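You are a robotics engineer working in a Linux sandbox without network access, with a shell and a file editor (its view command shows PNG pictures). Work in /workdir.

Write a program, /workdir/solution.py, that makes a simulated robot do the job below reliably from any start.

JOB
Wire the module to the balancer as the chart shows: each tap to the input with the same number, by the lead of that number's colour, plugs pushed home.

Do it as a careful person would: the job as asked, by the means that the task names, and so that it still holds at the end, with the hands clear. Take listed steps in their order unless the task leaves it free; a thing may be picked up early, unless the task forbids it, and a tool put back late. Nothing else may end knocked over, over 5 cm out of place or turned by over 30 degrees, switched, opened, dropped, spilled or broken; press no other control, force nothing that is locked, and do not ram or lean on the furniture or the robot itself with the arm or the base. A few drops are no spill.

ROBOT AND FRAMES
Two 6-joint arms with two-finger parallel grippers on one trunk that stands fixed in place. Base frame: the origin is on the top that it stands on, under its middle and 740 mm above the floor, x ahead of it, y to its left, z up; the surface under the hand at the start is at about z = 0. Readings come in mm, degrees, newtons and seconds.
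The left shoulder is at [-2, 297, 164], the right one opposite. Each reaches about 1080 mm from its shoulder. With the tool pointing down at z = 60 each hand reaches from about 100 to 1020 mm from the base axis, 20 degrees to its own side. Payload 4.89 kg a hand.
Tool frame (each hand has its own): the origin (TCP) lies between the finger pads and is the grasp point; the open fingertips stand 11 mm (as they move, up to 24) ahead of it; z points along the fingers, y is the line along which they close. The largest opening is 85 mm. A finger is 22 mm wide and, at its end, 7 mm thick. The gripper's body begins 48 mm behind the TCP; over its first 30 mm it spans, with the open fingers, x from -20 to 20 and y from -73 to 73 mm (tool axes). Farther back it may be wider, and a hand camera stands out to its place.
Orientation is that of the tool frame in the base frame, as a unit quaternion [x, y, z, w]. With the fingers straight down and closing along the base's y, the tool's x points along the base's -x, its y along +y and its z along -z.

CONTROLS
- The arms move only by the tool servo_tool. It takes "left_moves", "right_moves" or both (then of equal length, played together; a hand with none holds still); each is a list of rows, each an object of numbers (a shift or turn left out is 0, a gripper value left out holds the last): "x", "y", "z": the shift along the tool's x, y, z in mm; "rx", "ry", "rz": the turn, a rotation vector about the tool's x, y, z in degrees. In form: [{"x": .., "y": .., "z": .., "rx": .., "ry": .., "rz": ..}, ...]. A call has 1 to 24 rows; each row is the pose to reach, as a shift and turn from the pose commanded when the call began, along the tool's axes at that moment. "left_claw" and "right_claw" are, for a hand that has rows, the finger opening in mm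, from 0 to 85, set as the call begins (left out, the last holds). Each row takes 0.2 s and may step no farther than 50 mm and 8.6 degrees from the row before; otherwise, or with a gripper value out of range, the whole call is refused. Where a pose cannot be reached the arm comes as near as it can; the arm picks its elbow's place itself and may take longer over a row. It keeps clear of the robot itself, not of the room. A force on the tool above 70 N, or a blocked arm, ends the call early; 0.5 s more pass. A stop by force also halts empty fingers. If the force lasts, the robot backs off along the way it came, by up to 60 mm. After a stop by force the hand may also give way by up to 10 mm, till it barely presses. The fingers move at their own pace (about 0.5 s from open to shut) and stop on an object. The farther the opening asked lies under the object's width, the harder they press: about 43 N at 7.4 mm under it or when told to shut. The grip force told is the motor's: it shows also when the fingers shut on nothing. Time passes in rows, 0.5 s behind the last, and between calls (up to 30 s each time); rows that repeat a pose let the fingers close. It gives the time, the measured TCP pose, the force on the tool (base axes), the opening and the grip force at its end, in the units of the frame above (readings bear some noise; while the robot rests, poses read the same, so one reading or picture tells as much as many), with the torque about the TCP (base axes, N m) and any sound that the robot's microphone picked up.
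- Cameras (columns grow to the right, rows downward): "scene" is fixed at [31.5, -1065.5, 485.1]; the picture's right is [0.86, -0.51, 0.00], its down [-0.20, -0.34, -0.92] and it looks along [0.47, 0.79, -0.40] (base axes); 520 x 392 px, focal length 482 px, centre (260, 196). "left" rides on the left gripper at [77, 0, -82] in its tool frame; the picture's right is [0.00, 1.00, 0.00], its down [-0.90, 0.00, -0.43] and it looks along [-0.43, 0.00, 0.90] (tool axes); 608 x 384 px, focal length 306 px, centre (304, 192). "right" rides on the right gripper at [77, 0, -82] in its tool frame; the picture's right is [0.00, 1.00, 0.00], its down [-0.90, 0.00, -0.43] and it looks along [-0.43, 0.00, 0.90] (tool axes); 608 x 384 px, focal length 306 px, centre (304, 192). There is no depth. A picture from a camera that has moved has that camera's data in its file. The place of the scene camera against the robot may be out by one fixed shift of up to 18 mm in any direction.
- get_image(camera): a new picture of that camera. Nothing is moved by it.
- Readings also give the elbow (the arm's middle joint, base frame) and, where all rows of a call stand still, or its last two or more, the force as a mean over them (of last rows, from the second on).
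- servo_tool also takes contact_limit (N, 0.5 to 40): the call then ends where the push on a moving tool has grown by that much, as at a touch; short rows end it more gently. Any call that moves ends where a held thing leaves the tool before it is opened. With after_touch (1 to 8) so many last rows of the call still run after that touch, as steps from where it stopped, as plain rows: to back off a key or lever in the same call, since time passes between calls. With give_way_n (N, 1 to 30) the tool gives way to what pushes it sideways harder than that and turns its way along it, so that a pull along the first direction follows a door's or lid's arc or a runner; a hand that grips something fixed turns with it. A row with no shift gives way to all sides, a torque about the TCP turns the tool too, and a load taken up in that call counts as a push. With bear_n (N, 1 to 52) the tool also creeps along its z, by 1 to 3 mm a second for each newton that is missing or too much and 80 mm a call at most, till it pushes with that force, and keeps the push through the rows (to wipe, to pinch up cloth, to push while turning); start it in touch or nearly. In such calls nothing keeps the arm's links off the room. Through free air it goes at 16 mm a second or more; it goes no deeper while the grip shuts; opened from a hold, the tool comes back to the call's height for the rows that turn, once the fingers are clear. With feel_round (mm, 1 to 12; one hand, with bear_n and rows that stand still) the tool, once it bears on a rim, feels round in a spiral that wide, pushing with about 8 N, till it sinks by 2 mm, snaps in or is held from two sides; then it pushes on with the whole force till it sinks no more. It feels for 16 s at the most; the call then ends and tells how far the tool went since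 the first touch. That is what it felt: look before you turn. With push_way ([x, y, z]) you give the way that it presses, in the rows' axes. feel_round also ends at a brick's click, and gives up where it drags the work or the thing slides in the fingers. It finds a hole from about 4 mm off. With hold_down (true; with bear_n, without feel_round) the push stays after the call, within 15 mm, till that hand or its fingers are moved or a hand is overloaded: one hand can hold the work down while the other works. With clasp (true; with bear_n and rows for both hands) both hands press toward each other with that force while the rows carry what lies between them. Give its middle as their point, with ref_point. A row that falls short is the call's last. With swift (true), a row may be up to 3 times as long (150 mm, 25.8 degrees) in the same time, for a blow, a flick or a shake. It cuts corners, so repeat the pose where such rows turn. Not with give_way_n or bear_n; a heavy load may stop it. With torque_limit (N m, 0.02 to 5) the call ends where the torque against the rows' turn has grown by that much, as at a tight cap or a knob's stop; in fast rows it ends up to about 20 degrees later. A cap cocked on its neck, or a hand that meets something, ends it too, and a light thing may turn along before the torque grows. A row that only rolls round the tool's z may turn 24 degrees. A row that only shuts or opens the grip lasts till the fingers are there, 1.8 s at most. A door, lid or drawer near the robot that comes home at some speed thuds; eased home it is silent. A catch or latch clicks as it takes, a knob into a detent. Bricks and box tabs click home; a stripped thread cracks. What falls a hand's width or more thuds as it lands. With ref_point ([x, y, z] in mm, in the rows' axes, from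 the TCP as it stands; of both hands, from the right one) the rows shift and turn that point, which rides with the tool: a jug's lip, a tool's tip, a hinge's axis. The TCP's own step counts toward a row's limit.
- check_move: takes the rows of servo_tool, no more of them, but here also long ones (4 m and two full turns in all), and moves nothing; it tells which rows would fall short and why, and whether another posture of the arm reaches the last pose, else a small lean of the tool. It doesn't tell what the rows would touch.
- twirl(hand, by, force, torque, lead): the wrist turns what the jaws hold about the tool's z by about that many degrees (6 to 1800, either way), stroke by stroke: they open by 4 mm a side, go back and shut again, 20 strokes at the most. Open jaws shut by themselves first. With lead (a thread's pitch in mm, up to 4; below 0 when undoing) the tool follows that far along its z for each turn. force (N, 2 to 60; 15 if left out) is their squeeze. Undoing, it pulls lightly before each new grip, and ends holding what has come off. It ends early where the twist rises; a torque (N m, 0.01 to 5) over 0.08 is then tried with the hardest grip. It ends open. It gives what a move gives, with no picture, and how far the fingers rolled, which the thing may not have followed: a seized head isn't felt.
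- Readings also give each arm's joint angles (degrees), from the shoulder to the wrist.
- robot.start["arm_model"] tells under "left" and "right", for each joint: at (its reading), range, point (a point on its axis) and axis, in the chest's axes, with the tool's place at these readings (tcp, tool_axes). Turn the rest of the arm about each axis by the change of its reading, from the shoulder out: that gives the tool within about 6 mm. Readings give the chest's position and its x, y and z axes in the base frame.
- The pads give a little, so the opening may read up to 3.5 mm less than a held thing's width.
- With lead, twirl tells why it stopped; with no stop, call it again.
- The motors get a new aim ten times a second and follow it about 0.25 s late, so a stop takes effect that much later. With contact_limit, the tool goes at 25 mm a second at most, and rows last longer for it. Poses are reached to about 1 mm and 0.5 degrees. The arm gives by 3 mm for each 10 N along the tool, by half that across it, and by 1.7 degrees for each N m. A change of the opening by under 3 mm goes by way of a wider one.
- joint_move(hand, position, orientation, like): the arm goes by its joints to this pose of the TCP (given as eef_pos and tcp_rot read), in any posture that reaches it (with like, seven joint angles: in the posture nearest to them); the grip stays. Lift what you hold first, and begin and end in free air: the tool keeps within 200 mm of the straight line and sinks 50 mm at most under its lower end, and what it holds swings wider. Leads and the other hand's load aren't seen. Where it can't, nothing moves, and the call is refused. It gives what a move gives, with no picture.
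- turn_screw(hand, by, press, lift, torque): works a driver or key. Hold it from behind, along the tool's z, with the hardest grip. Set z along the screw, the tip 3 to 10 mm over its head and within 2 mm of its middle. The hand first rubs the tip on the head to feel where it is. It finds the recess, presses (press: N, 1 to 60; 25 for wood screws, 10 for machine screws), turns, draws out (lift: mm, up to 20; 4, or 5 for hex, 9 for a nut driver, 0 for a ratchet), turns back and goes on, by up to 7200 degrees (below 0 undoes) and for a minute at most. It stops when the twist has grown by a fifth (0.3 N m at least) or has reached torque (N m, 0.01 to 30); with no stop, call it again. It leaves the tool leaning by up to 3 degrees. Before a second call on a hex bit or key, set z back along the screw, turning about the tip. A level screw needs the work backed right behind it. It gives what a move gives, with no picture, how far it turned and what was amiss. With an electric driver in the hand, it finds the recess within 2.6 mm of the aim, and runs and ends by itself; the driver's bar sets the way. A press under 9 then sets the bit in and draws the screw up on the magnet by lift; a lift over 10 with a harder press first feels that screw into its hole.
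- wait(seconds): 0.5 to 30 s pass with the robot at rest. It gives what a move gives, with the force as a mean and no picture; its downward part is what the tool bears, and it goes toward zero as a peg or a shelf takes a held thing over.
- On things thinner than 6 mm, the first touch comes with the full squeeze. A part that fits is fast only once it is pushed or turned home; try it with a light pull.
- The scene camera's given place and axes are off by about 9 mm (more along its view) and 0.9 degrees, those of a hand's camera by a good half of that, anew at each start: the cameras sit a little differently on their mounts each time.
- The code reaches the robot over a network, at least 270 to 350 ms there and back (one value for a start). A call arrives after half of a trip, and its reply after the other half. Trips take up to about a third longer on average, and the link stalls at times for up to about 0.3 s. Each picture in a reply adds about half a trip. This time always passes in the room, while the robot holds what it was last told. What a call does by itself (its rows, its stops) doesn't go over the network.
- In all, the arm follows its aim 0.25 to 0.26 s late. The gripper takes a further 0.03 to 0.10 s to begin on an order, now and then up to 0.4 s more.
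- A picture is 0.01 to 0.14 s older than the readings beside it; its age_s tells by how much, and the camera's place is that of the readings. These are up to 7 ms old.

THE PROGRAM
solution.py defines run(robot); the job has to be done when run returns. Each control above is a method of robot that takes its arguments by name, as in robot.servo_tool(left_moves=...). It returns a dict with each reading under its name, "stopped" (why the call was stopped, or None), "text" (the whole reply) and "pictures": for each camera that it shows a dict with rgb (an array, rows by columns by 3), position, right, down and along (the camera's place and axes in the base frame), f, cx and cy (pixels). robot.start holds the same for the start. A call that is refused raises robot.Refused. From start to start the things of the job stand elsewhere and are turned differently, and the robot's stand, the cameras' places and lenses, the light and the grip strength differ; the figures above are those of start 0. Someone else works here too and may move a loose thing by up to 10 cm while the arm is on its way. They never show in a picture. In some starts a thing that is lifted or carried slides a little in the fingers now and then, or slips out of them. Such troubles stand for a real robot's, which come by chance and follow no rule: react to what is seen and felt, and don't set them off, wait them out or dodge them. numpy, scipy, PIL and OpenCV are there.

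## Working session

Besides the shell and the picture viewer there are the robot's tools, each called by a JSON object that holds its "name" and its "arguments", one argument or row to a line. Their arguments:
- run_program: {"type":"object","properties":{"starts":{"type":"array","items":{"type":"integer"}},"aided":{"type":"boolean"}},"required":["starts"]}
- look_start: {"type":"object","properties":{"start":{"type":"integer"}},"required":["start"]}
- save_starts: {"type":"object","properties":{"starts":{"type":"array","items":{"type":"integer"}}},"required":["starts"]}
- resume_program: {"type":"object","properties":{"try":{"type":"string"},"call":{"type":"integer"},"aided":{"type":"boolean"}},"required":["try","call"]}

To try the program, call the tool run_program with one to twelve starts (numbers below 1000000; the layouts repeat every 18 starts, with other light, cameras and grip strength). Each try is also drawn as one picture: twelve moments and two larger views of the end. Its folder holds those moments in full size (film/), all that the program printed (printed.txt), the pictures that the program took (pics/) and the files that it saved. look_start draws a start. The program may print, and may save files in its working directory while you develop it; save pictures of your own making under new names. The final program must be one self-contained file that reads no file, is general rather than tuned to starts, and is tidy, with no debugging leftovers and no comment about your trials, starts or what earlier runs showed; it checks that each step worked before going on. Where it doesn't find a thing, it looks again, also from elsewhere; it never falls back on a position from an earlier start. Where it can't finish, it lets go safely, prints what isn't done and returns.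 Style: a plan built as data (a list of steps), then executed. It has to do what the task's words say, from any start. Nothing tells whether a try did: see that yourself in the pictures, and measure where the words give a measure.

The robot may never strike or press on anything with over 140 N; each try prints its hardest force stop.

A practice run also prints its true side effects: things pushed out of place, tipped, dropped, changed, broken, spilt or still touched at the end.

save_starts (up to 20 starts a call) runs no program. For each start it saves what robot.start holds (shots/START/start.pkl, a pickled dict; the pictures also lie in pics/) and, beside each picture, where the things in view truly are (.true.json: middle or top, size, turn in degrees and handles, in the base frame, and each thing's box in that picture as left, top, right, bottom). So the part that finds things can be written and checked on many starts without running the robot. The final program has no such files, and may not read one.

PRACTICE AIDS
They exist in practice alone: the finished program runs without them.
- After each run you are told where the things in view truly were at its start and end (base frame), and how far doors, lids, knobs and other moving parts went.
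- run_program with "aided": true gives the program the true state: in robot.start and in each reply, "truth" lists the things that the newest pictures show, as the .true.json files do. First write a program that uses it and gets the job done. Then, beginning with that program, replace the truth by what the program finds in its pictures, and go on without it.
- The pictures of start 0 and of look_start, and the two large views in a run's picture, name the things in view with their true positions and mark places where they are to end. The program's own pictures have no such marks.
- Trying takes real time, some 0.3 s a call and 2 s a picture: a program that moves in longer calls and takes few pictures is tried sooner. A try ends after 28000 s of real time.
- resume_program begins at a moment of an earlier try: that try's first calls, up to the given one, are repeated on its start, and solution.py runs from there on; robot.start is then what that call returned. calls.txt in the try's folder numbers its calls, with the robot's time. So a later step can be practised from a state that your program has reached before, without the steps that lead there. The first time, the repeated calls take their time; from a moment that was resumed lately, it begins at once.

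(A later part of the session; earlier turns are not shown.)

```bash
cd /workdir && cat src/p7*.py && cat hooks.py && cat e10.py
```

```text
# ---------------------------------------------------------------- grasps

TIP = fingertip(0)
WIDTHS = {"top": (11.3, 14.0), "pin": (2.6, 5.2), "body": (10.5, 19.0), "lead": (0.7, 7.5),
          "ends": (27.0, 38.0), "hook": (11.5, 21.0)}
OPENINGS, SHUT_TO = {"ends": 40, "hook": 28}, {"ends": 22, "hook": 7}
Grasp = namedtuple("Grasp", "merit kind hand T opening")
Course = namedtuple("Course", "far_end start bend")


def clutter(views, T, colour, reach):
    """Points on leads and other plugs within reach of this plug, and which of them have its colour."""
    shape = (reach + 1, reach + 1, reach // 3 + 15)
    corner = np.array([T[0, 3] - reach, T[1, 3] - reach, max(T[2, 3] - shape[2], 2)])
    cells = np.indices(shape, np.int16).reshape(3, -1).T
    parts = [Box(T, 2 * BODY + 2), Box(T @ pose([0, 0, 25]), [6, 6, 21])]
    for view in views:
        painted = view.shares[..., :BACKDROP].max(axis=2) > 50
        cells = np.vstack([some[view.sample(painted, view.project(corner + 2 * some)) | ~view.sees(corner + 2 * some, 0)]
                           for some in np.array_split(cells, len(cells) // 50000 + 1)])
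    alive, votes = np.ones((len(cells), 8), bool), np.zeros((len(cells), 8), np.int8)
    for view in views:
        points = corner + 2 * cells
        shares = view.shares[..., :8].copy()
        shares[..., PAINT_INDEX["yellow"]] += view.shares[..., PAINT_INDEX["gold"]]
        shares = cv2.morphologyEx(shares, cv2.MORPH_OPEN, np.ones((3, 3), np.uint8))
        pixels = view.project(points)
        body, pin = (part.hit(view.eye, points - view.eye)[0] for part in parts)
        seen = view.sees(points, 0) & (np.minimum(body, pin) > 1)
        alive &= ~seen[:, None] | (view.sample(shares, pixels) > 100)
        telling = np.tile(seen[:, None], 8)
        telling[:, PAINT_INDEX["white"]] &= np.isinf(view.sample(view.known_depth, pixels))
        telling[:, PAINT_INDEX["yellow"]] &= np.isinf(pin)
        telling[:, PAINT_INDEX[colour]] &= np.isinf(body)
        cells, alive, votes = (a[alive.any(axis=1)] for a in (cells, alive, votes + telling))
    points = corner + 2.0 * cells
    alive &= (votes >= 2) & (np.min([part.gap(points) for part in parts], axis=0) > 2)[:, None]
    for flags in alive.T:
        grid = np.zeros(shape, bool)
        grid[tuple(cells[flags].T)] = True
        lumps = ndimage.label(grid, np.ones((3, 3, 3)))[0][tuple(cells[flags].T)]
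        flags[flags] = np.bincount(lumps)[lumps] >= 16
    return points[alive.any(axis=1)], alive[alive.any(axis=1), PAINT_INDEX[colour]]


def lead_course(T, lead, far_end):
    """Where the plug's lead ends, its bearing a little way from the plug, and the angle between the two."""
    here, way = carry(T, LEAD_ROOT), T[:3, 0]
    for _ in range(7):
        offsets = lead - here
        lengths = np.linalg.norm(offsets, axis=1)
        ahead = offsets[(lengths > 6) & (lengths < 14) & (offsets @ way > 0.4 * lengths)]
        if len(ahead) >= 3:
            here, way = here + ahead.mean(axis=0), unit(ahead.mean(axis=0))
    run = (here - T[:3, 3] + 50 * way) * [1, 1, 0]
    start = bearing(run) if np.linalg.norm(run) > 25 else heading(T)
    if far_end is None:
        far_end = T[:3, 3] + turn(UP, start) @ [250, 0, 0]
    return Course(far_end, start, wrapped(start - bearing(far_end - T[:3, 3])))


def reaching(point, z, x, depth):
    """The tool pose whose fingertips reach this far past the point."""
    return pose(point + (depth - TIP) * unit(z), frame(z, x))


def top_grips(pitches=(0,), depths=(24,)):
    """Grips from behind on the narrow sides of the body, as tool poses in the plug's frame."""
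    return [reaching(np.array([0, 0, depth - 11 * abs(np.sin(np.radians(pitch))) - BODY[2]]), turn([0, 1, 0], pitch) @ UP,
                     np.array([side, 0.0, 0.0]), 0) for side in (-1, 1) for pitch in pitches for depth in depths]


def off_the_mat(tool, opening):
    """The tool pose, drawn back as far as it takes for the fingertips to clear the mat, and how far that is."""
    lowest = carry(tool, finger_points(opening))[:, 2].min()
    by = max(0.9 - lowest, 0) / max(-tool[2, 2], 0.1)
    return backed(tool, by), by


def grasp_options(T, lead, leaning):
    """Ways to take a plug, as (kind, tool pose, opening, cost); lead holds points on its lead."""
    pin, options = T[:3, 2], []
    for grip in top_grips((0, -16, 16, -32, 32), (24, 18, 14)):
        cost = 2.5 * (grip[0, 0] > 0) + 5 * abs(grip[0, 2]) + 0.2 * abs(grip[2, 3] + 16)
        options += [("top", T @ grip, opening, cost + 0.2 * (23 - opening)) for opening in (23, 19)]
    if abs(pin[2]) < 0.8:
        square, upright = frame(pin, -UP)[:, 0], np.degrees(np.arcsin(pin[2]))
        for roll, pitch in itertools.product((0, -12, 12, -25, 25, -40, 40), (0, upright, -14, 14, -28, 28)):
            z = turn(pin, roll) @ turn(np.cross(pin, square), pitch) @ square
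            for along, depth, opening in itertools.product((29, 31, 33), (3.5, 7), (17, 11)):
                tool, _ = off_the_mat(reaching(carry(T, [0, 0, along]), z, -pin, depth), opening)
                held = carry(inverse(tool) @ T, PIN_POINTS)
                hold = np.sort(np.minimum(TIP - held[:, 2], 5) * (np.abs(held[:, 0]) < 11.5))[-4:]
                if hold.min() > 1.6:
                    options.append(("pin", tool, opening, 6 + 0.04 * abs(pitch) + 0.5 * (along - 29) - 0.8 * hold.mean()
                                    + 0.25 * (17 - opening)))
    for axis, along, side, lean in itertools.product((0, 1), (0, -9), (-1, 1), (0, -30, 30)):
        if abs(T[2, axis]) < 0.6 and (axis, along) != (0, 0):
            z = turn(T[:3, axis], lean) @ frame(T[:3, axis], -UP)[:, 0]
            tool, by = off_the_mat(reaching(carry(T, [0, 0, along]), z, side * np.cross(T[:3, axis], z), 5), 25)
            options += [("body", backed(tool, more), 25, 11 + 0.3 * (by + more)) for more in (0, 3) if by + more < 6]
    boot = carry(T, LEAD_ROOT)
    leans = [-UP] + [turn(UP, yaw) @ turn([0, 1, 0], 28) @ -UP for yaw in range(0, 360, 90) if leaning]
    _, firsts = np.unique(lead // 9, axis=0, return_index=True)
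    for point in lead[firsts]:
        near = lead[np.linalg.norm(lead - point, axis=1) < 9]
        if len(near) >= 10:
            point = near.mean(axis=0)
            _, extent, (way, *_) = np.linalg.svd(near - point, full_matrices=False)
            if extent[1] < 0.55 * extent[0]:
                for side, z, (depth, opening) in itertools.product((-1, 1), leans, ((9, 19), (7, 13), (3, 13))):
                    if abs(z @ way) < 0.8:
                        tool, by = off_the_mat(reaching(point, z, side * way, depth), opening)
                        cost = 12.5 + 0.06 * distance(point, boot) - 0.3 * (depth - by) - 0.1 * (opening - 13)
                        options.append(("lead", tool, opening, cost))
    return options


def face_options(T, kind, closing, middle, places, least):
    """Ways to close on two opposite faces of a plug's body, covering at least so much of each.

    The places are those of the fingertips: how far aside of the middle, and how far past it."""
    axis, options = np.abs(closing @ T[:3, :3]).argmax(), []
    cells, tip = (np.indices((12, 12)).reshape(2, -1).T - 5.5) / 6, fingertip(2 * BODY[axis])
    faces = carry(T, [np.insert(cells, axis, side, axis=1) * BODY for side in (-1, 1)])
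    middle = middle + closing * ((T[:3, 3] - middle) @ closing)
    for lean, side, (aside, depth) in itertools.product(range(-48, 49, 12), (-1, 1), places):
        z = turn(closing, lean) @ frame(closing, -UP)[:, 0]
        x = side * np.cross(closing, z)
        tool = reaching(middle + aside * x, z, x, depth + TIP - tip)
        local = carry(inverse(tool), faces)
        cover = np.mean((np.abs(local[..., 0]) < 11) & (local[..., 2] < tip), axis=1).min()
        if cover > least:
            options.append((kind, tool, OPENINGS[kind], 60 * (1 - abs(closing @ T[:3, axis])) - 25 * cover - 0.5 * depth))
    return options


def end_options(T):
    """Ways to take a plug's body by its two ends, with one finger above its pin or beside it."""
    places = [(aside, -2.3) for aside in (0, -4, 4, -7, 7)] + list(itertools.product((-14, 14), (3, 6, 9)))
    closings = [unit(T[:3, 2] * [1, 1, level]) for level in ((1, 0.5, 0) if -0.55 < T[2, 2] < -0.15 else (1,))]
    return [option for closing in closings for option in face_options(T, "ends", closing, carry(T, UP * BODY), places, 0.2)]


def hook_options(T, strip):
    """Ways to get a fingertip in between a plug and the strip into which its boot points."""
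    opening, foot, options = OPENINGS["hook"], carry(T, BOOT_FOOT), []
    face = carry(T, np.mgrid[1:2, -1:1:14j, -1:1:33j].reshape(3, -1).T * BODY) - foot
    for roll, yaw, lean, side in itertools.product((-30, -15, 0, 15, 30), (-12, 0, 12), (-20, 0, 20), (-1, 1)):
        closing = turn(UP, yaw) @ turn(T[:3, 2], roll) @ T[:3, 0]
        z = turn(closing, lean) @ frame(closing, -UP)[:, 0]
        axes = frame(z, side * np.cross(closing, z))
        x, y, z = (face @ axes).T
        for aside, depth in itertools.product(range(-33, 34, 3), (3, 5, 8, 11)):
            tip = z[np.abs(x - aside) < 11].min(initial=99) + depth
            covered = (np.abs(x - aside) < 11) & (z < tip)
            if covered.sum() >= 14:
                pad = (side * y[covered]).max() + 0.9
                tool = pose(foot + axes @ [aside, side * (pad - opening / 2), tip - fingertip(opening)], axes)
                if strip.gap(carry(tool, finger_points(opening))).min() > 0.8:
                    cost = 0.25 * abs(aside) + 0.5 * max(5 - tip, 0) - 0.03 * min(covered.sum(), 100)
                    options.append(("hook", tool, opening, cost + 0.04 * (abs(roll) + abs(yaw))))
    return options


@functools.cache
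def finger_points(opening):
    """Points on the outside of both fingers (tool frame)."""
    cells = np.array(list(itertools.product((-1, 0, 1), (-1, 1), (-0.3, 0.3, 0.7, 1))))
    points = np.vstack([middle + cells * size / 2 for middle, size in list(finger_blocks(opening))[:2]])
    return np.vstack([points, points * [1, -1, 1]])


def rank_grasps(rig, T, options, points, own, most=300):
    """Those of the ways to take this plug that the hands can make, the best first; points lie on what is in the way."""
    things = [solid for solid in rig.solids if solid.gap(T[:3, 3]) < 200]
    plug = carry(T, np.vstack([np.mgrid[-1:1.1:0.5, -1:1.1:0.5, -1:1.1:0.25].reshape(3, -1).T * BODY, BOOT_POINTS[:4]]))
    rated = []
    apart = ~own | (Box(T @ pose([12, 0, BOOT_AT]), [16, 4, 4]).gap(points) > 5)
    points, own = points[apart], own[apart]
    for kind, tool, opening, cost in options:
        slant = np.degrees(np.arccos(np.clip(-tool[2, 2], -1, 1)))
        fingers = carry(tool, finger_points(opening))
        room = min([thing.gap(fingers).min() for thing in things] + [9])
        if slant > 52 or fingers[:, 2].min() < 0.6 or room < 0.8:
            continue
        back = inverse(tool)
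        if kind in ("pin", "lead"):
            body = carry(back, plug)
            if min(hand_gap(body, 4).min(), hand_gap(body, opening).min()) < 1.2:
                continue
        local = carry(back, points)
        local, same = (a[(np.abs(local[:, 0]) < 19) & (local[:, 2] < TIP + 4)] for a in (local, own))
        if kind == "lead":
            local = local[~same | (np.abs(local[:, 1]) > 5)]
        gaps = np.sort(np.append(hand_gap(local, opening), [9] * 5))
        caught = (np.abs(local[:, 0]) < 11.5) & (np.abs(local[:, 1]) < opening / 2) & (local[:, 2] < TIP - 0.5)
        merit = np.clip(gaps[4], 0, 3) + 1.2 * min(room, 3) - cost - 0.07 * slant
        merit -= 7 * min(np.sum(gaps < 0) / 25, 1.5) + 13 * min(caught.sum() / 16, 1)
        rated.append((merit, kind, tool, opening))
    rated = sorted(rated, key=lambda option: -option[0])
    grasps = []
    for hand, kind in itertools.product(HANDS, WIDTHS):
        best = [option for option in rated if option[1] == kind][:most]
        if best:
            tools = np.array([option[2] for option in best])
            opening = OPENINGS.get(kind, 20)
            clear = np.all([rig.gap(hand, tools @ pose([0, 0, -by]), opening, -1) > 0 for by in (0, 25, 60)], axis=0)
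            far = 0.004 * distance(T[:3, 3], SHOULDER * [1, -SIDE[hand], 0])
            grasps += [Grasp(merit - far, kind, hand, tool, opening)
                       for (merit, _, tool, opening), ok in zip(best, clear) if ok]
    return sorted(grasps, key=lambda grasp: -grasp.merit)


import pickle, time, sys
LIMIT = 3600
np.set_printoptions(precision=1, suppress=True, linewidth=200)
LOG = open('log.txt', 'w', buffering=1); STATE = dict(t=0, truth=[], n=0, calls=0, tag='')
def log(*a): print(f"{STATE['t']:.0f}#{STATE['calls']}", *[round(float(x), 2) if isinstance(x, (float, np.floating)) else x for x in a], file=LOG)
def pack(v, tag):
    d = {k: x for k, x in v.__dict__.items() if k not in ('shares', 'known_depth', 'faces', 'rgb')}; d['png'] = cv2.imencode('.png', v.rgb)[1]; d['tag'] = tag; return d
class Spy:
    def __init__(s, robot): s.robot, s.start, s.Refused = robot, robot.start, robot.Refused
    def __getattr__(s, name):
        def call(**k):
            r = getattr(s.robot, name)(**k); STATE['calls'] += 1; STATE['t'] = r.get('t', STATE['t'])
            if r.get('truth'): STATE['truth'] = r['truth']
            if STATE['t'] > LIMIT: raise TimeoutError
            extra = [l[:230] for l in r['text'].split('\n') if l and not l.startswith(('t:', 'left_', 'right_', 'chest', 'stops so', 'hardest', 'left joints', 'right joints'))]
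            if 'out of reach' in r['text']:
                with open('reach.pkl', 'ab') as f: pickle.dump(dict(t=STATE['t'], text=extra, at={h: pose(r[h + '_eef_pos'], Rotation.from_quat(r[h + '_tcp_rot']).as_matrix()) for h in HANDS}, w={h: r[h + '_grip_width'] for h in HANDS}), f)
            if name != 'get_image' and extra:
                h = 'left' if 'left_moves' in k else 'right'
                log('   .', h[0], np.array(r[h + '_eef_pos']), 'F', r[h + '_wrist_force'], 'w', r[h + '_grip_width'], *[e.replace('the force on the tool changed by as much as was asked', 'LIMIT').split('; the commanded')[0] for e in extra])
            return r
        return call
def true_near(T, colour):
    c = carry(T, [0, 0, 9]); tr = STATE['truth']; tr = tr if isinstance(tr, list) else tr.get('things', [])
    P = [np.array(x['centre']) for x in tr if x['name'].startswith(colour + ' plug')]
    P = [p - c for p in P if distance(p, c) < 25]
    return ('true-est', P[0]) if P else ()
_look = Bench.look
def look(self, hand, T=None):
    v = _look(self, hand, T); v.n = STATE['n']; STATE['n'] += 1
    with open(f'view{v.n:03d}.pkl', 'wb') as f: pickle.dump(dict(pack(v, STATE['tag']), rows=dict(self.rows), t=STATE['t']), f)
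    return v
Bench.look = look
_fit_held = fit_held
def fit_held(views, colour, tool, grip, kind):
    g, q = _fit_held(views, colour, tool, grip, kind)
    log('  held', colour, kind, [v.n for v in views], 'q', q, 'tip moved', carry(g, [0, 0, 34]) - carry(grip, [0, 0, 34]), 'deg', angle_between(g, grip), *true_near(tool @ g, colour))
    with open('fits.pkl', 'ab') as f: pickle.dump(dict(what='held', views=[v.n for v in views], colour=colour, tool=tool, grip=grip, kind=kind, T=tool @ g, q=q), f)
    return g, q
_fit_plug = fit_plug
def fit_plug(views, colour, point, things, strips, holes):
    fit = _fit_plug(views, colour, point, things, strips, holes)
    log('  fit', colour, [v.n for v in views], fit.T[:3, 3], 'q', fit.quality, 'lead', fit.lead, 'pin z', fit.T[2, 2], 'boot z', fit.T[2, 0], 'root', min(s.gap(carry(fit.T, LEAD_ROOT)) for s in strips), *true_near(fit.T, colour))
    with open('fits.pkl', 'ab') as f: pickle.dump(dict(what='fit', views=[v.n for v in views], colour=colour, point=point, T=fit.T, q=fit.quality), f)
    return fit
_furnish = Bench.furnish
def furnish(self):
    _furnish(self); pickle.dump(dict(rows=self.rows, chart=self.chart, mounts=self.rig.mount, mat=self.rig.mat), open('bench.pkl', 'wb'))
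Bench.furnish = furnish
def traced(cls, name, show=lambda *a: ()):
    f = getattr(cls, name)
    def g(self, *a):
        STATE['tag'] = name; log(name, *show(self, *a))
        try: return f(self, *a)
        except Trouble as t: log('  TROUBLE in', name, ':', t); raise
    setattr(cls, name, g)
traced(Job, 'locate', lambda s, l: ('=====', l.colour, [k.box for k in s.open_sockets(l)], 'stuck', l.stuck, 'pinched', l.pinched)); traced(Job, 'connect'); traced(Job, 'free')
traced(Job, 'study', lambda s, l, p: (p,))
traced(Handler, 'seize', lambda s, g, T, c, co, a: (g.kind, g.hand, 'merit', g.merit, 'open', g.opening, 'slant', np.degrees(np.arccos(-g.T[2, 2])), 'wound', int(co.bend), int(wrapped(heading(T) - co.start)), 'anchor', a))
traced(Handler, 'brush'); traced(Handler, 'lift'); traced(Handler, 'work_free', lambda s, k: (carry(inverse(k.T), s.plug()[:3, 3]), s.rig.opening[s.hold.hand], 'at', s.hold.grip[[0, 2], 3]))
traced(Handler, 'receive', lambda s, k, g: (s.plug()[:3, 3],)); traced(Handler, 'tow', lambda s, p, side: (p,)); traced(Bench, 'find_module_again')
_shut = Handler.shut
def shut(self, hand, kind): r = _shut(self, hand, kind); r or log('  shut', hand, kind, self.rig.opening[hand]); return r
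Handler.shut = shut
_follow = Bench.keep_to_rings
def follow_module(self, views):
    old = self.rows['module'].copy(); r = _follow(self, views); d = (self.rows['module'] - old) * [1, 1, 57.3]
    if not r or np.abs(d).max() > 1: log('  module', r, d)
    return r
Bench.keep_to_rings = follow_module
_label = Bench.label_seen
def label_seen(self, view):
    r = _label(self, view); log('  label', view.n, None if r is None else (r - self.rows['module']) * [1, 1, 57.3]); return r
Bench.label_seen = label_seen
_travel = Rig.travel
def travel(self, hand, goal, claw=None):
    try: return _travel(self, hand, goal, claw)
    except NoWay:
        if hand in self.loads or self.loads:
            log('  noway', hand, goal[:3, 3], 'from', self.aim[hand][:3, 3])
            with open('noway.pkl', 'ab') as f: pickle.dump(dict(t=STATE['t'], hand=hand, goal=goal, claw=claw, aim=dict(self.aim), opening=dict(self.opening), loads={h: tuple(l) for h, l in self.loads.items()}), f)
        raise
Rig.travel = travel
traced(Handler, 'hand_over'); traced(Handler, 'insert', lambda s, k: (k,)); traced(Handler, 'put_down', lambda s, p, o: (p,)); traced(Handler, 'give_up')
_press = Handler.press
def press(self, k): r = _press(self, k); log('press', k, r, 'HIGH' if r > HOME_WITHIN else 'MISSING' if r < -3.5 else ''); return r
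Handler.press = press
_push = Handler.push_in
def push_in(self, home): n = self.rig.times_heard('snap'); _push(self, home); log('  pushed', self.height(home), 'snap', self.rig.times_heard('snap') - n, 'F', self.rig.force[self.hold.hand][2], 'boot', int(heading(home)), 'winding', int(self.hold.winding(self.rig.at[self.hold.hand])[0]), 'view', self.bench.look(self.hold.hand).n if self.height(home) > HOME_WITHIN else '')
_gauge = Handler.gauge
def gauge(self, k, home): g = self.hold.grip; r = _gauge(self, k, home); log('  gauge', r, (self.hold.grip - g)[2, 3]); return r
Handler.gauge = gauge
_slacken = Handler.slacken
def slacken(self, lowest): h = self.hold.hand; F = self.rig.force[h]; _slacken(self, lowest); log('  slack from', F, 'to', self.rig.force[h], 'at', self.rig.at[h][:3, 3], 'w', self.rig.opening[h], 'view', self.bench.look(h).n)
Handler.slacken = slacken
_up = Handler.comes_up
def comes_up(self, f): r = _up(self, f); log('  comes up', r, 'w', self.rig.opening[self.hold.hand]); return r
Handler.comes_up = comes_up
Handler.push_in = push_in
_run = run
def run(robot):
    try: _run(Spy(robot))
    except TimeoutError: print('dev time limit')
    finally: import resource; log('cpu', time.process_time(), 'MB', resource.getrusage(0).ru_maxrss // 1000)
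def print(*a, file=None, _print=print, **k):
    if file is None:
        log('PRINT', *a)
        if not a[0].startswith('wire lead'): _print(*a)
    else: _print(*a, file=file, **k)

import os
LIMIT = 520
KNOWN = {1:[('green',(393,-326,17))], 2:[('yellow',(228,-470,10))], 3:[('white',(449,-328,10)),('yellow',(225,-250,12))], 5:[('white',(177,-262,12))], 8:[('black',(515,317,20))], 9:[('blue',(509,-425,13))], 12:[('green',(447,-1,15))]}
_stroke = Handler.stroke
def stroke(self, hand, tool, way, slope, step):
    path = _stroke(self, hand, tool, way, slope, step)
    if step == 4 and self.hold is not None and not STATE.get('probed') == STATE.get('seized'):
        STATE['probed'] = STATE['seized']; rig = self.rig; out = []; log('  squared', rig.at[hand][:3, 3], 'F', rig.force[hand], 'view', self.bench.look(hand).n); last = 0
        for n, T in enumerate(path):
            ok = rig.play({hand: [T]}); F = rig.force[hand]; f = np.linalg.norm(F); out.append(f'{-F @ way:.0f}/{F[0]:.0f}/{F[2]:.0f}w{rig.opening[hand]:.0f}')
            if f > 45 > last: out.append(f'v{self.bench.look(hand).n}')
            last = max(last, f)
            if not ok or not self.holds(): break
        log('  probe', *out)
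        return [] if rig.stopped else path[-1:]
    return path
Handler.stroke = stroke
_seize2 = Handler.seize
def seize(self, *a): STATE['seized'] = STATE['calls']; return _seize2(self, *a)
Handler.seize = seize
class Freed(Exception): pass
_lay = Job.lay_down
def lay_down(self, lead, origin):
    _lay(self, lead, origin)
    if lead.pinched is None and STATE.get('freeing'): raise Freed
Job.lay_down = lay_down
_free = Job.free
def free(self, *a):
    STATE['freeing'] = True
    try: return _free(self, *a)
    finally: STATE['freeing'] = False
Job.free = free
_cands = Job.candidates
def candidates(self, lead, views):
    c = _cands(self, lead, views); return sorted(c, key=lambda f: distance(f.point, STATE['p']) > 75)
Job.candidates = candidates
def _run(robot):
    job = Job(robot); start = int(re.search(r'start_?(\d+)', os.getcwd())[1])
    job.find_boxes(); job.read_chart()
    for colour, p in KNOWN[start % 18]:
        n = [l.colour for l in job.leads].index(colour); job.leads[n].hints = [np.array(p, float)]
        STATE['p'] = p
        try: job.execute(Step('wire lead', Job.wire, (n + 1, True), 4)); log('RESULT', colour, 'NOT freed')
        except Freed: log('RESULT', colour, 'FREED')
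    job.retire()
```

```bash
cd /workdir && cat src/p8*.py
```

```text
# ---------------------------------------------------------------- handling

PUSH_LIMIT, HOVER, RELEASE, WELCOME = 22.0, 66.0, 20.5, 30.0
HOME_WITHIN, INSERT_TRIES = 1.0, 5
SEAT_YAWS = (0, -12, 12, -35, 35, -60, 60, -90, 90, -120, 120, -145, 145, -168, 168, 180)
STROKES = ((0, 40, 4), (80, 35, 4), (-80, 35, 4), (-45, 50, 4), (80, 35, 8), (-80, 35, 8), (0, 45, 8))
STROKE_LENGTH, HARDEST_PULL, LEAD_STIFFNESS, HOOK_DEPTH, HOOK_ANGLE = 55.0, 110.0, 2.6, 4.0, 17.0
Seat = namedtuple("Seat", "cost yaw winding")


def swing(tool, root, stops):
    """Poses of a tool that carries the point root through these stops, and turns about it as they are turned."""
    return [T @ pose(-root) @ tool for A, B in itertools.pairwise([pose(root)] + stops) for T in straight(A, B, 3)]


def outward(strip, T):
    """The level direction from the strip to a plug at its side."""
    place = carry(inverse(strip.T), T[:3, 3])[:2]
    axis = np.argmax(np.abs(place) - strip.half[:2])
    return strip.T[:3, axis] * np.sign(place[axis])


class Hold:
    """A plug in a hand.  It keeps count of how far the plug's turns wind its lead round it, for a lead
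    that is wound by over half a turn gets under the plug and keeps it from going home."""

    def __init__(self, hand, kind, tool, T, course):
        self.hand, self.kind, self.tool, self.course = hand, kind, tool, course
        self.grip = inverse(tool) @ T
        if kind in PINCHED:
            middle, pin = PINCHED[kind].mean(axis=0), self.grip[:3, 2]
            boot = np.cross([0, np.sign(self.grip[1, 1]), 0], pin) if kind == "top" else self.grip[:3, 0]
            squared = frame(pin * [1, 0, 1], boot)
            self.grip = pose(carry(self.grip, middle) * [1, 0, 1] - squared @ middle, squared)
        if kind == "hook":
            boot = np.array([0, np.sign(self.grip[1, 0]), 0])
            squared = frame(self.grip[:3, 2] * [1, 0, 1], boot)
            self.grip = pose(UP * (fingertip(2 * BODY[0]) - HOOK_DEPTH) - squared[:, 2] * BOOT_AT, squared)

    def hang(self):
        """How much lead there is between the fingers and the plug."""
        return distance(self.grip[:3, 3], UP * TIP) if self.kind == "lead" else 0.0

    def winding(self, tools):
        """The winding in degrees with the hand at these poses; at 0 the boot points to the lead's far end."""
        (far_end, start, bend), first, plugs = self.course, self.tool @ self.grip, tools @ self.grip
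        swing = wrist_yaw(self.hand, tools) - wrist_yaw(self.hand, self.tool)
        turned = swing + wrapped(heading(plugs) - heading(first) - swing)
        circled = wrapped(bearing(far_end - plugs[..., :3, 3]) - bearing(far_end - first[:3, 3]))
        return bend + wrapped(heading(first) - start) + turned - circled

    def passed(self, tool, taking):
        """The other hand's hold once it has taken the plug over; the poses are of this hand and of that."""
        T = tool @ self.grip
        course = Course(self.course.far_end, heading(T), self.winding(tool)[0])
        return Hold(OTHER[self.hand], "top", taking, T, course)

    def best_seat(self, seats, shunned=()):
        """Of these yaws and tool poses, the one with the lead little wound and the boot toward the other box."""
        yaws, windings = seats[0], self.winding(seats[1])
        costs = np.minimum(np.abs(yaws), 90) / 18 + np.maximum(np.abs(windings) - 100, 0) / 12
        costs += sum(12 * (np.abs(windings - winding) < 65) for winding in shunned)
        return min(map(Seat, costs, yaws, windings))

    def passing_cost(self, tool, grip, seats):
        """What it costs to seat the plug if the other hand takes it over with this grip."""
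        return self.passed(tool, tool @ self.grip @ grip).best_seat(seats).cost + 2.0 * (grip[0, 0] > 0)

    def offers(self, headings, slopes):
        """Axes of the plug that show its back to the other hand."""
        upright = frame(UP, self.grip[2, :3]).T
        return [frame(turn(UP, 90 * SIDE[self.hand] + by) @ turn([0, 1, 0], slope) @ [1, 0, 0], -UP) @ upright
                for by in headings for slope in slopes]

    def fitting(self, takers, spare):
        """Those of the other hand's grips that leave this much room between the two hands."""
        giving, T = posture(self.hand, self.tool, 22), self.tool @ self.grip
        return [(grip, seats) for grip, seats in takers
                if hands_gap(giving, posture(OTHER[self.hand], T @ grip, WELCOME))[0] > spare]


class Handler:
    """Takes, passes, carries and seats one plug at a time."""

    def __init__(self, rig, bench):
        self.rig, self.bench = rig, bench
        self.hold = self.colour = None

    # -------- taking and letting go

    def plug(self):
        return self.rig.at[self.hold.hand] @ self.hold.grip

    def shut(self, hand, kind):
        low, high = WIDTHS[kind]
        return low < self.rig.claw(hand, SHUT_TO.get(kind, 0)) < high

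    def holds(self):
        low, high = WIDTHS[self.hold.kind]
        return max(low - 0.5, 0.5) < self.rig.opening[self.hold.hand] < high + 1

    def check_hold(self):
        if not self.holds():
            raise Trouble(f"the plug slipped in the {self.hold.hand} hand")

    def nudge(self, by, step=STEP_MM, **options):
        hand = self.hold.hand
        return self.rig.line(hand, shifted(self.rig.aim[hand], by), step, **options)

    def approach(self, hand, goal, slack):
        """Move in along the fingers, gently.  False if something was in the way."""
        rig = self.rig
        if rig.settle(hand, backed(goal, 16), 0.8, 7):
            for _ in range(2):
                short = (goal[:3, 3] - rig.at[hand][:3, 3]) @ goal[:3, 2]
                if short < 0.6 or not rig.line(hand, backed(rig.aim[hand], -short), 3.5, contact_limit=6):
                    break
        return distance(rig.at[hand][:3, 3], goal[:3, 3]) < slack

    def withdraw(self, hand, opening, by=55):
        self.rig.claw(hand, opening)
        self.rig.line(hand, backed(self.rig.aim[hand], by), 25)

    def seize(self, grasp, T, colour, course, anchor, strip=None):
        """Close the fingers on the plug; anchor is where the other end of its lead is held fast, if it is."""
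        rig, hand = self.rig, grasp.hand
        rig.park(OTHER[hand], [grasp.T, backed(grasp.T, 48)])
        rig.travel(hand, backed(grasp.T, 48), grasp.opening)
        if not self.approach(hand, grasp.T, {"pin": 3.5, "ends": 3.5, "hook": 2.5}.get(grasp.kind, 6)):
            self.withdraw(hand, grasp.opening)
            raise Trouble("the fingers met something on the way in")
        if grasp.kind == "hook":
            error = (rig.aim[hand] - rig.at[hand])[:3, 3]
            rig.play({hand: [shifted(tool, error) for tool in self.wedging(rig.at[hand], T, strip)]}, contact_limit=35)
        tool = rig.at[hand]
        if not self.shut(hand, grasp.kind):
            width = rig.opening[hand]
            self.withdraw(hand, max(grasp.opening, width + 5))
            raise Trouble(f"the fingers shut to {width} mm")
        self.hold, self.colour = Hold(hand, grasp.kind, tool, T, course), colour
        hang = self.hold.hang()
        rig.loads[hand] = Load(np.clip(hang, 25, 60), anchor, LEASH - 0.5 * hang)

    def lift(self):
        pin = self.plug()[:3, 2]
        risen = self.nudge(32 * (-pin if pin[2] < -0.9 and self.hold.kind == "top" else UP), 8, contact_limit=PUSH_LIMIT)
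        self.check_hold()
        if not risen and self.rig.stopped:
            raise Trouble("the plug does not come up")

    def carry_to(self, goal):
        self.rig.travel(self.hold.hand, goal)
        self.check_hold()

    def measure(self, views):
        """Find anew how the plug sits in the fingers."""
        hold = self.hold
        grip, quality = fit_held(views, self.colour, self.rig.at[hold.hand], hold.grip, hold.kind)
        if quality < 0.2 and hold.kind == "pin":
            raise Trouble("the plug is not seen in the hand")
        if quality > 0.1:
            hold.grip = grip

    def let_go(self, opening):
        hold, self.hold = self.hold, None
        del self.rig.loads[hold.hand]
        self.withdraw(hold.hand, max(opening, OPENINGS.get(hold.kind, 0)))

    def put_down(self, place, toward):
        """Lay the held plug on the mat at this place, with its lead running toward that point if the arm allows."""
        rig, hold = self.rig, self.hold
        hand, grip, hang, axes = hold.hand, hold.grip, hold.hang(), rig.aim[hold.hand][:3, :3]
        if hold.kind == "top":
            axes = turn(np.cross(UP, self.plug()[:3, 0]) @ axes[:, 1] * axes[:, 1], 35) @ axes
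        points = np.vstack([finger_points(25)] + [carry(grip, OUTLINE)] * (hold.kind != "lead"))
        height = 3 + 5 * (hold.kind == "lead") - (points @ axes[2]).min()
        options = []
        for yaw in range(-150, 181, 30):
            turned = turn(UP, yaw) @ axes
            run = unit(turned @ (UP * TIP - grip[:3, 3] if hang else grip[:3, 0]) * [1, 1, 0])
            tool = pose((place - turned @ grip[:3, 3]) * [1, 1, 0] + UP * height, turned)
            above = shifted(tool, UP * max(70, hang + 20) - run * max(hang - 45, 0))
            if rig.gap(hand, [tool, above], 25, 2).min() > 0:
                cost = 0.003 * abs(yaw) + 0.008 * abs(hold.winding(tool)[0]) - run @ unit((toward - place) * [1, 1, 0])
                options.append((cost, tool, above))
        for _, tool, above in sorted(options, key=lambda option: option[0]):
            with contextlib.suppress(NoWay):
                rig.park(OTHER[hand], [tool, above])
                self.carry_to(above)
                rig.line(hand, tool, 5, contact_limit=6)
                return self.let_go(25)
        raise NoWay("there is no way to lay the plug down")

    def give_up(self):
        """Lower whatever is held till it rests on something, and let it go."""
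        rig, hand = self.rig, self.hold.hand
        if rig.opening[hand] > 0.5:
            other = rig.standing(OTHER[hand])
            way = [shifted(rig.aim[hand], UP * -by) for by in range(0, 300, 5)]
            way = list(itertools.takewhile(lambda T: rig.gap(hand, T, 25, 6, other)[0] > 0, way))
            if way:
                rig.play({hand: way}, contact_limit=5)
        self.let_go(25)

    # -------- plugs that are stuck

    def tow(self, stuck, side):
        """Walk the held plug outward, so that the lead drags its other plug from where it is stuck into the open."""
        x, y = self.bench.rows["balancer"][:2]
        places = np.mgrid[-100:451:50, 250:701:50, 110:111].reshape(3, -1).T * [1, side, 1] + [x, y, 0]
        dragged = places + unit(stuck - places) * np.minimum(np.linalg.norm(stuck - places, axis=1), LEASH)[:, None]
        order = np.argsort(np.linalg.norm(dragged - [x + 95, y + side * 280, 0], axis=1))
        for place, yaw in itertools.product(places[order[:40]], (0, -45, 45)):
            with contextlib.suppress(NoWay):
                return self.carry_to(pose(place, turn(UP, yaw) @ self.rig.aim[self.hold.hand][:3, :3]))

    def feasible(self, hand, path, opening):
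        """The first poses of the path, as far as the hand can follow it and back away from there."""
        poses = np.array(path)
        gaps = np.minimum(*(self.rig.gap(hand, poses @ pose([0, 0, -by]), opening, -1) for by in (0, 50)))
        return path[:np.cumprod((gaps > 0) & (poses[:, 2, 2] < -0.4)).sum()]

    def open_gap(self, strip):
        """Turn the held plug, whose lead is pinched in this strip, till its back stands off from the strip; leave it so."""
        hand, T = self.hold.hand, self.plug()
        root, out = carry(T, BOOT_END), outward(strip, T)
        sense = -np.sign(np.cross(UP, T[:3, 2]) @ out)
        yaws = itertools.takewhile(lambda yaw: yaw == 0 or strip.gap(carry(
            pose(root, turn(UP, sense * yaw)) @ pose(-root) @ T, PIN_POINTS)).min() > 2, range(0, 36, 2))
        axes = turn(UP, sense * max(yaws))
        path = swing(self.rig.aim[hand], root, [pose(root + by * out, axes) for by in (8, 1)])
        self.rig.play({hand: self.feasible(hand, path, 32) or path[:1]}, contact_limit=25)
        place = self.plug()[:3, 3]
        self.let_go(25)
        return place

    def wedging(self, tool, T, strip):
        """Poses that work a fingertip, which is between a plug and this strip, on to behind the plug's boot."""
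        opening, out, side = OPENINGS["hook"], outward(strip, T), np.sign(tool[:3, 1] @ T[:3, 0])
        closing = unit(np.clip(T[2, 0], 0.1, 0.3) * UP - out)
        z = frame(closing, -UP)[:, 0]
        axes = frame(z, side * np.cross(closing, z))
        goal = pose(carry(T, BOOT_FOOT) - axes @ [0, side * opening / 2, fingertip(opening) - HOOK_DEPTH], axes)
        goal, _ = off_the_mat(shifted(goal, 0.15 * axes[:, 0] * (axes[:, 0] @ (goal - tool)[:3, 3])), opening)
        path, steps = straight(tool, goal, 2.5), np.arange(0, 20, 0.5)
        fingers = [carry(T, finger_points(opening)) + steps[:, None, None] * out for T in path + path[-1:]]
        shifts = [steps[np.argmax(strip.gap(points).min(axis=1) > 0.8)] for points in fingers]
        return [shifted(T, max(by) * out) for T, by in zip(path, itertools.pairwise(shifts))]

    def pulling(self, pinch, way, stretch):
        """The pose of a hand that, hooked behind a plug, pulls it this far this way from where its lead is pinched."""
        side, opening = np.sign(self.hold.grip[1, 0]), 2 * BODY[0]
        closing = turn(np.cross(UP, way), HOOK_ANGLE) @ -way
        z = frame(closing, -UP)[:, 0]
        axes = frame(z, side * np.cross(closing, z))
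        return pose(pinch + stretch * way - axes @ [0, side * BOOT_END[0], fingertip(opening) - HOOK_DEPTH], axes)

    def stroke(self, pinch, out, yaw, slope, step):
        """Poses that swing the hooked plug round the pinch, and poses that pull it away from there."""
        hand = self.hold.hand
        now = wrapped(bearing(-np.sign(self.hold.grip[1, 0]) * self.rig.aim[hand][:3, 1]) - bearing(out))
        ways = [turn(UP, by) @ unit(out + UP * np.tan(np.radians(slope))) for by in np.linspace(now, yaw, 7)]
        stops = [self.rig.aim[hand]]
        for way in ways:
            poses = [self.pulling(pinch, way, stretch) for stretch in range(8, 21, 2)]
            clear = self.rig.gap(hand, poses, 15, 0) > 0
            if not clear.any():
                return [], []
            stops.append(poses[clear.argmax()])
        pull = straight(stops[-1], shifted(stops[-1], STROKE_LENGTH * ways[-1]), step)
        return [T for A, B in itertools.pairwise(stops) for T in straight(A, B, 5)], self.feasible(hand, pull, 15)

    def comes_up(self, limit):
        """Whether the held plug can be lifted with less than this force; if not it is put back."""
        hand = self.hold.hand
        start = self.rig.aim[hand]
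        risen = self.nudge(UP * 50, 2.2, contact_limit=limit)
        self.check_hold()
        if not risen:
            self.rig.line(hand, start, 10)
        return risen

    def work_free(self, strip, T):
        """Draw the lead of the hooked plug, which lay at T, out of this strip: by pulls to all sides, slow ones first."""
        rig, hand, pinch, out = self.rig, self.hold.hand, carry(T, BOOT_END), outward(strip, T)
        rig.peak_force = 0.0
        for yaw, slope, step in STROKES:
            swinging, pull = self.stroke(pinch, out, yaw, slope, step)
            if pull:
                rig.play({hand: swinging}, contact_limit=40)
                self.check_hold()
                rig.play({hand: straight(rig.aim[hand], pull[-1], step)})
                self.check_hold()
                if np.linalg.norm(rig.force[hand]) < 10 and not rig.stopped and self.comes_up(15):
                    return
                pinch = carry(self.plug(), BOOT_END) + rig.force[hand] / LEAD_STIFFNESS
            if rig.peak_force > HARDEST_PULL:
                break
        self.nudge(0.7 * rig.force[hand] / LEAD_STIFFNESS, 5, contact_limit=40)
        self.let_go(25)
        raise Trouble("its lead stays pinched in a strip")

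    # -------- passing from hand to hand

    def seats(self, hand, grip, socket):
        """The yaws at which this hand can seat a plug that it holds like this, and its poses there; or None."""
        yaws = np.array([yaw for yaw in SEAT_YAWS if self.bench.boot_has_room(socket, yaw)])
        tools = np.array([self.bench.seated(socket, yaw) for yaw in yaws]) @ inverse(grip)
        clear = np.all([self.rig.gap(hand, pose(UP * by) @ tools, RELEASE, 1) > 0 for by in (0, HOVER)], axis=0)
        return (yaws[clear], tools[clear]) if clear.any() else None

    def takers(self, hand, socket):
        """The grips from behind (tool in the plug's frame) with which this hand can seat the plug, with their seats."""
        ways = [(grip, self.seats(hand, inverse(grip), socket)) for grip in top_grips()]
        return [(grip, seats) for grip, seats in ways if seats is not None]

    def prospect(self, hold, socket, takers):
        """What it would cost to seat a plug from this hold; None if it would have to be laid down first."""
        if hold.kind == "top":
            seats = self.seats(hold.hand, hold.grip, socket)
            return seats and hold.best_seat(seats).cost
        takers = hold.fitting(takers, 2) if hold.kind == "pin" else []
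        if not takers:
            return None
        place = (hold.tool[:3, 3] + self.bench.seated(socket)[:3, 3]) / 2 * [1, 1, 0] + UP * 185
        tools = np.array([pose(place, axes) for axes in hold.offers((-30, 30), (45,))]) @ inverse(hold.grip)
        return min([hold.passing_cost(tool, *taker) for tool in tools[solve_arm(hold.hand, tools)[1] > 0]
                    for taker in takers], default=5.0)

    def meetings(self, socket):
        """Poses of the plug in the air at which the other hand can take it over, and its grips; the best first."""
        rig, hold = self.rig, self.hold
        giver, taker, anchor = hold.hand, OTHER[hold.hand], rig.loads[hold.hand].anchor
        target, here = self.bench.seated(socket)[:3, 3], self.plug()[:3, 3]
        places = np.mgrid[20:171:75, -300:301:60, 140:231:45].reshape(3, -1).T + self.bench.rows["balancer"] * [1, 1, 0]
        cost = np.linalg.norm(places - here, axis=1) + np.linalg.norm(places - target, axis=1) + 0.6 * places[:, 2]
        cost += 2 * np.maximum((places[:, 1] - target[1]) * np.sign(target[1] - here[1]), 0)
        usable = np.min([space.gap(places) for space in rig.loose], axis=0) > 55
        if anchor is not None:
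            usable &= np.linalg.norm(places - anchor, axis=1) < LEASH - 45
        found, takers = [], hold.fitting(self.takers(taker, socket), 0)
        offers, wrist = hold.offers(range(-60, 61, 20), (35, 45, 55)), rig.standing(giver).joints[0, 5]
        for k in [k for k in np.argsort(cost) if usable[k] and takers]:
            poses = np.array([pose(places[k], axes) for axes in offers])
            tools = poses @ inverse(hold.grip)
            giving, leaving = posture(giver, tools, 22), rig.gap(giver, tools @ pose([0, 0, -70]), 22)
            gaps = np.minimum(rig.gap(giver, tools, 22, 15), leaving)
            costs = cost[k] + 0.2 * np.abs(giving.joints[:, 5] - wrist) + 100 * np.abs(poses[:, 2, 2] + 0.707)
            for grip, seats in takers:
                room = np.min([gaps] + [rig.gap(taker, poses @ backed(grip, by), WELCOME, 15, giving) for by in (0, 75)], axis=0)
                options = [(costs[n] - 8 * min(room[n], 12) + 40 * hold.passing_cost(tools[n], grip, seats), poses[n], grip)
                           for n in np.flatnonzero(room > 0)]
                found += sorted(options, key=lambda option: option[0])[:1]
            if len(found) >= 12:
                break
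        return [option[1:] for option in sorted(found, key=lambda option: option[0])]

    def hand_over(self, socket):
        """Pass the plug, held by its pin, to the other hand, which takes it from behind."""
        tried = []
        for _ in range(6):
            for meeting, grip in self.meetings(socket):
                if all(distance(meeting[:3, 3], place) > 1 for place in tried):
                    tried.append(meeting[:3, 3])
                    with contextlib.suppress(NoWay):
                        self.carry_to(meeting @ inverse(self.hold.grip))
                        return self.receive(socket, grip)
                    break
        raise Trouble("the plug could not be handed over")

    def receive(self, socket, grip):
        rig, bench, hold = self.rig, self.bench, self.hold
        giver, taker = hold.hand, OTHER[hold.hand]
        views, takers, giving = [bench.look(giver)], self.takers(taker, socket), rig.standing(giver)
        for _ in range(3):
            standby = backed(self.plug() @ grip, 70)
            rig.travel(taker, standby, WELCOME)
            views.append(bench.look(taker))
            self.measure(views)
            T = self.plug()
            grips = [(hold.passing_cost(rig.at[giver], way, seats) + 0.03 * angle_between(T @ way, standby), way)
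                     for way, seats in takers
                     if rig.gap(taker, [T @ backed(way, by) for by in (0, 35, 70)], WELCOME, 5, giving).min() > -3]
            if not grips:
                raise NoWay("the other hand cannot reach the plug")
            grip = min(grips, key=lambda option: option[0])[1]
            if angle_between(T @ grip, standby) < 20:
                break
        else:
            rig.travel(taker, backed(T @ grip, 70), WELCOME)
        rig.line(taker, backed(T @ grip, 40), 20)
        reached = self.approach(taker, T @ grip, 5)
        taken = hold.passed(rig.at[giver], rig.at[taker])
        if not (reached and self.shut(taker, "top")):
            self.withdraw(taker, WELCOME, 70)
            self.check_hold()
            raise NoWay("the other hand did not get hold of the plug")
        self.hold, rig.loads[taker] = taken, rig.loads.pop(giver)
        self.withdraw(giver, 22, 70)
        self.check_hold()

    # -------- seating

    def height(self, home):
        return self.plug()[2, 3] - home[2, 3]

    def over(self, home, height):
        """The tool pose that holds the plug at this height above its home."""
        return shifted(home @ inverse(self.hold.grip), UP * height)

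    def inspect(self, socket):
        """Measure the grip, with the hand's own camera and from the side.  Gives the row of sockets as seen, or None."""
        bench, hand, T = self.bench, self.hold.hand, self.plug()
        views = [bench.look(hand)]
        with contextlib.suppress(Trouble):
            views.append(bench.near_look(OTHER[hand], carry(T, [0, 0, 25]),
                                         lambda ways: 80 * np.minimum(np.abs(ways @ T[:3, 1]), 0.78), 200.0))
        rows = [bench.row_seen(view, socket.box) for view in views]
        row = next((row for row in rows if row is not None), None)
        for view, own in zip(views, rows):
            if own is not None:
                view.move(bench.seated(socket, 0, row)[:3, 3] - bench.seated(socket, 0, own)[:3, 3])
        self.measure(views)
        if socket.box == "module":
            bench.follow_module(views)
        return row

    def gauge(self, socket, home):
        """Touch the box beside the socket with the pin, to learn just how far it stands out.  False if it is held up."""
        rig, hold = self.rig, self.hold
        beside = shifted(self.over(home, PIN_LENGTH + 5), -10 * self.bench.seated(socket)[:3, 0])
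        if rig.gap(hold.hand, self.over(home, 0), RELEASE, -9, rig.standing(OTHER[hold.hand]))[0] < 0:
            rig.park(OTHER[hold.hand], [self.over(home, 0)])
        if not rig.line(hold.hand, beside, contact_limit=CARRY_LIMIT):
            return False
        self.nudge(UP * -11, 1.5, contact_limit=5)
        error = self.height(home) - PIN_LENGTH
        if rig.stopped and -3 < error < 4:
            hold.grip = inverse(rig.at[hold.hand]) @ shifted(self.plug(), UP * -error)
        self.nudge(UP * 4)
        return True

    def push_in(self, home):
        """Lower the pin into the socket and push; if it binds, let the plug right itself and push again."""
        rig, hand = self.rig, self.hold.hand
        if not rig.settle(hand, self.over(home, PIN_LENGTH + 3), 0.55, CARRY_LIMIT):
            return
        self.nudge(UP * -10.5, 2, contact_limit=6)
        if self.height(home) > PIN_LENGTH - 4:
            self.nudge(UP * 2)
            rig.play({hand: [rig.aim[hand]] * 2}, bear_n=16, feel_round=4, push_way=list(-rig.aim[hand][2, :3]))
        if self.height(home) < PIN_LENGTH - 4:
            self.nudge(UP * -(self.height(home) + 10), 3, contact_limit=PUSH_LIMIT)
        if 3.3 < self.height(home) < 9:
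            rig.claw(hand, 17)
            rig.claw(hand, 0)
            self.nudge(UP * -(self.height(home) + 10), 3, contact_limit=PUSH_LIMIT)
        self.check_hold()

    def brush(self, socket, home):
        """Draw the plug out and sweep round the socket with its pin, to push aside a lead that lies there."""
        rig, hand = self.rig, self.hold.hand
        self.nudge(UP * (PIN_LENGTH + 5 - self.height(home)), 4)
        if rig.settle(hand, self.over(home, PIN_LENGTH + 1.2), 0.55, CARRY_LIMIT):
            middle, axes = rig.aim[hand], self.bench.seated(socket)[:3, :3]
            spiral = [shifted(middle, axes @ (turn(UP, 30 * k)[0] * [14, 8, 0]) * min(k / 8, 1)) for k in range(1, 22)]
            rig.play({hand: spiral + [middle]}, contact_limit=6)

    def insert(self, socket):
        """Carry the plug, held from behind, to its socket and push it home.  If a lead gets under it, it is
        drawn out and tried at another yaw; in the end it is left standing in the socket as far as it goes."""
        rig, bench, hold, shunned = self.rig, self.bench, self.hold, []
        for tries_left in range(INSERT_TRIES)[::-1]:
            seats = self.seats(hold.hand, hold.grip, socket)
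            if seats is None:
                raise Trouble(f"the {hold.hand} hand cannot reach the socket")
            seat = hold.best_seat(seats, shunned)
            home = bench.seated(socket, seat.yaw)
            rig.park(OTHER[hold.hand], [self.over(home, 0), self.over(home, 80)])
            self.carry_to(self.over(home, HOVER))
            home = bench.seated(socket, seat.yaw, self.inspect(socket))
            if distance(home[:2, 3], self.plug()[:2, 3]) > 25:
                continue
            if self.gauge(socket, home):
                self.push_in(home)
            if HOME_WITHIN < self.height(home) < 5:
                if shunned:
                    self.brush(socket, home)
                    self.push_in(home)
                shunned.append(seat.winding)
            if self.height(home) < (HOME_WITHIN if tries_left else 9):
                return self.let_go(RELEASE)
            self.nudge(UP * (HOVER - self.height(home)), 6)
            self.check_hold()
        raise Trouble("the plug does not go in")

    def press(self, socket):
        """Push on the back of the plug in this socket with shut fingers.  Gives its height above its home."""
        rig, home = self.rig, self.bench.seated(socket)
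        for hand, side in itertools.product(hands_for(home[:3, 3]), (-1, 1)):
            tool = reaching(carry(home, -UP * BODY[2]), -UP, side * home[:3, 0], 0)
            if rig.gap(hand, [tool, backed(tool, 40)], 0, 1).min() > 0:
                rig.park(OTHER[hand], [tool, backed(tool, 40)])
                rig.travel(hand, backed(tool, 40), 0)
                rig.settle(hand, backed(tool, 18), 1.2, PUSH_LIMIT)
                rig.line(hand, backed(tool, -11), 3, contact_limit=PUSH_LIMIT)
                height = rig.at[hand][2, 3] - tool[2, 3]
                rig.line(hand, backed(tool, 50), 25)
                return height
        raise Trouble("no hand can press the plug")
```

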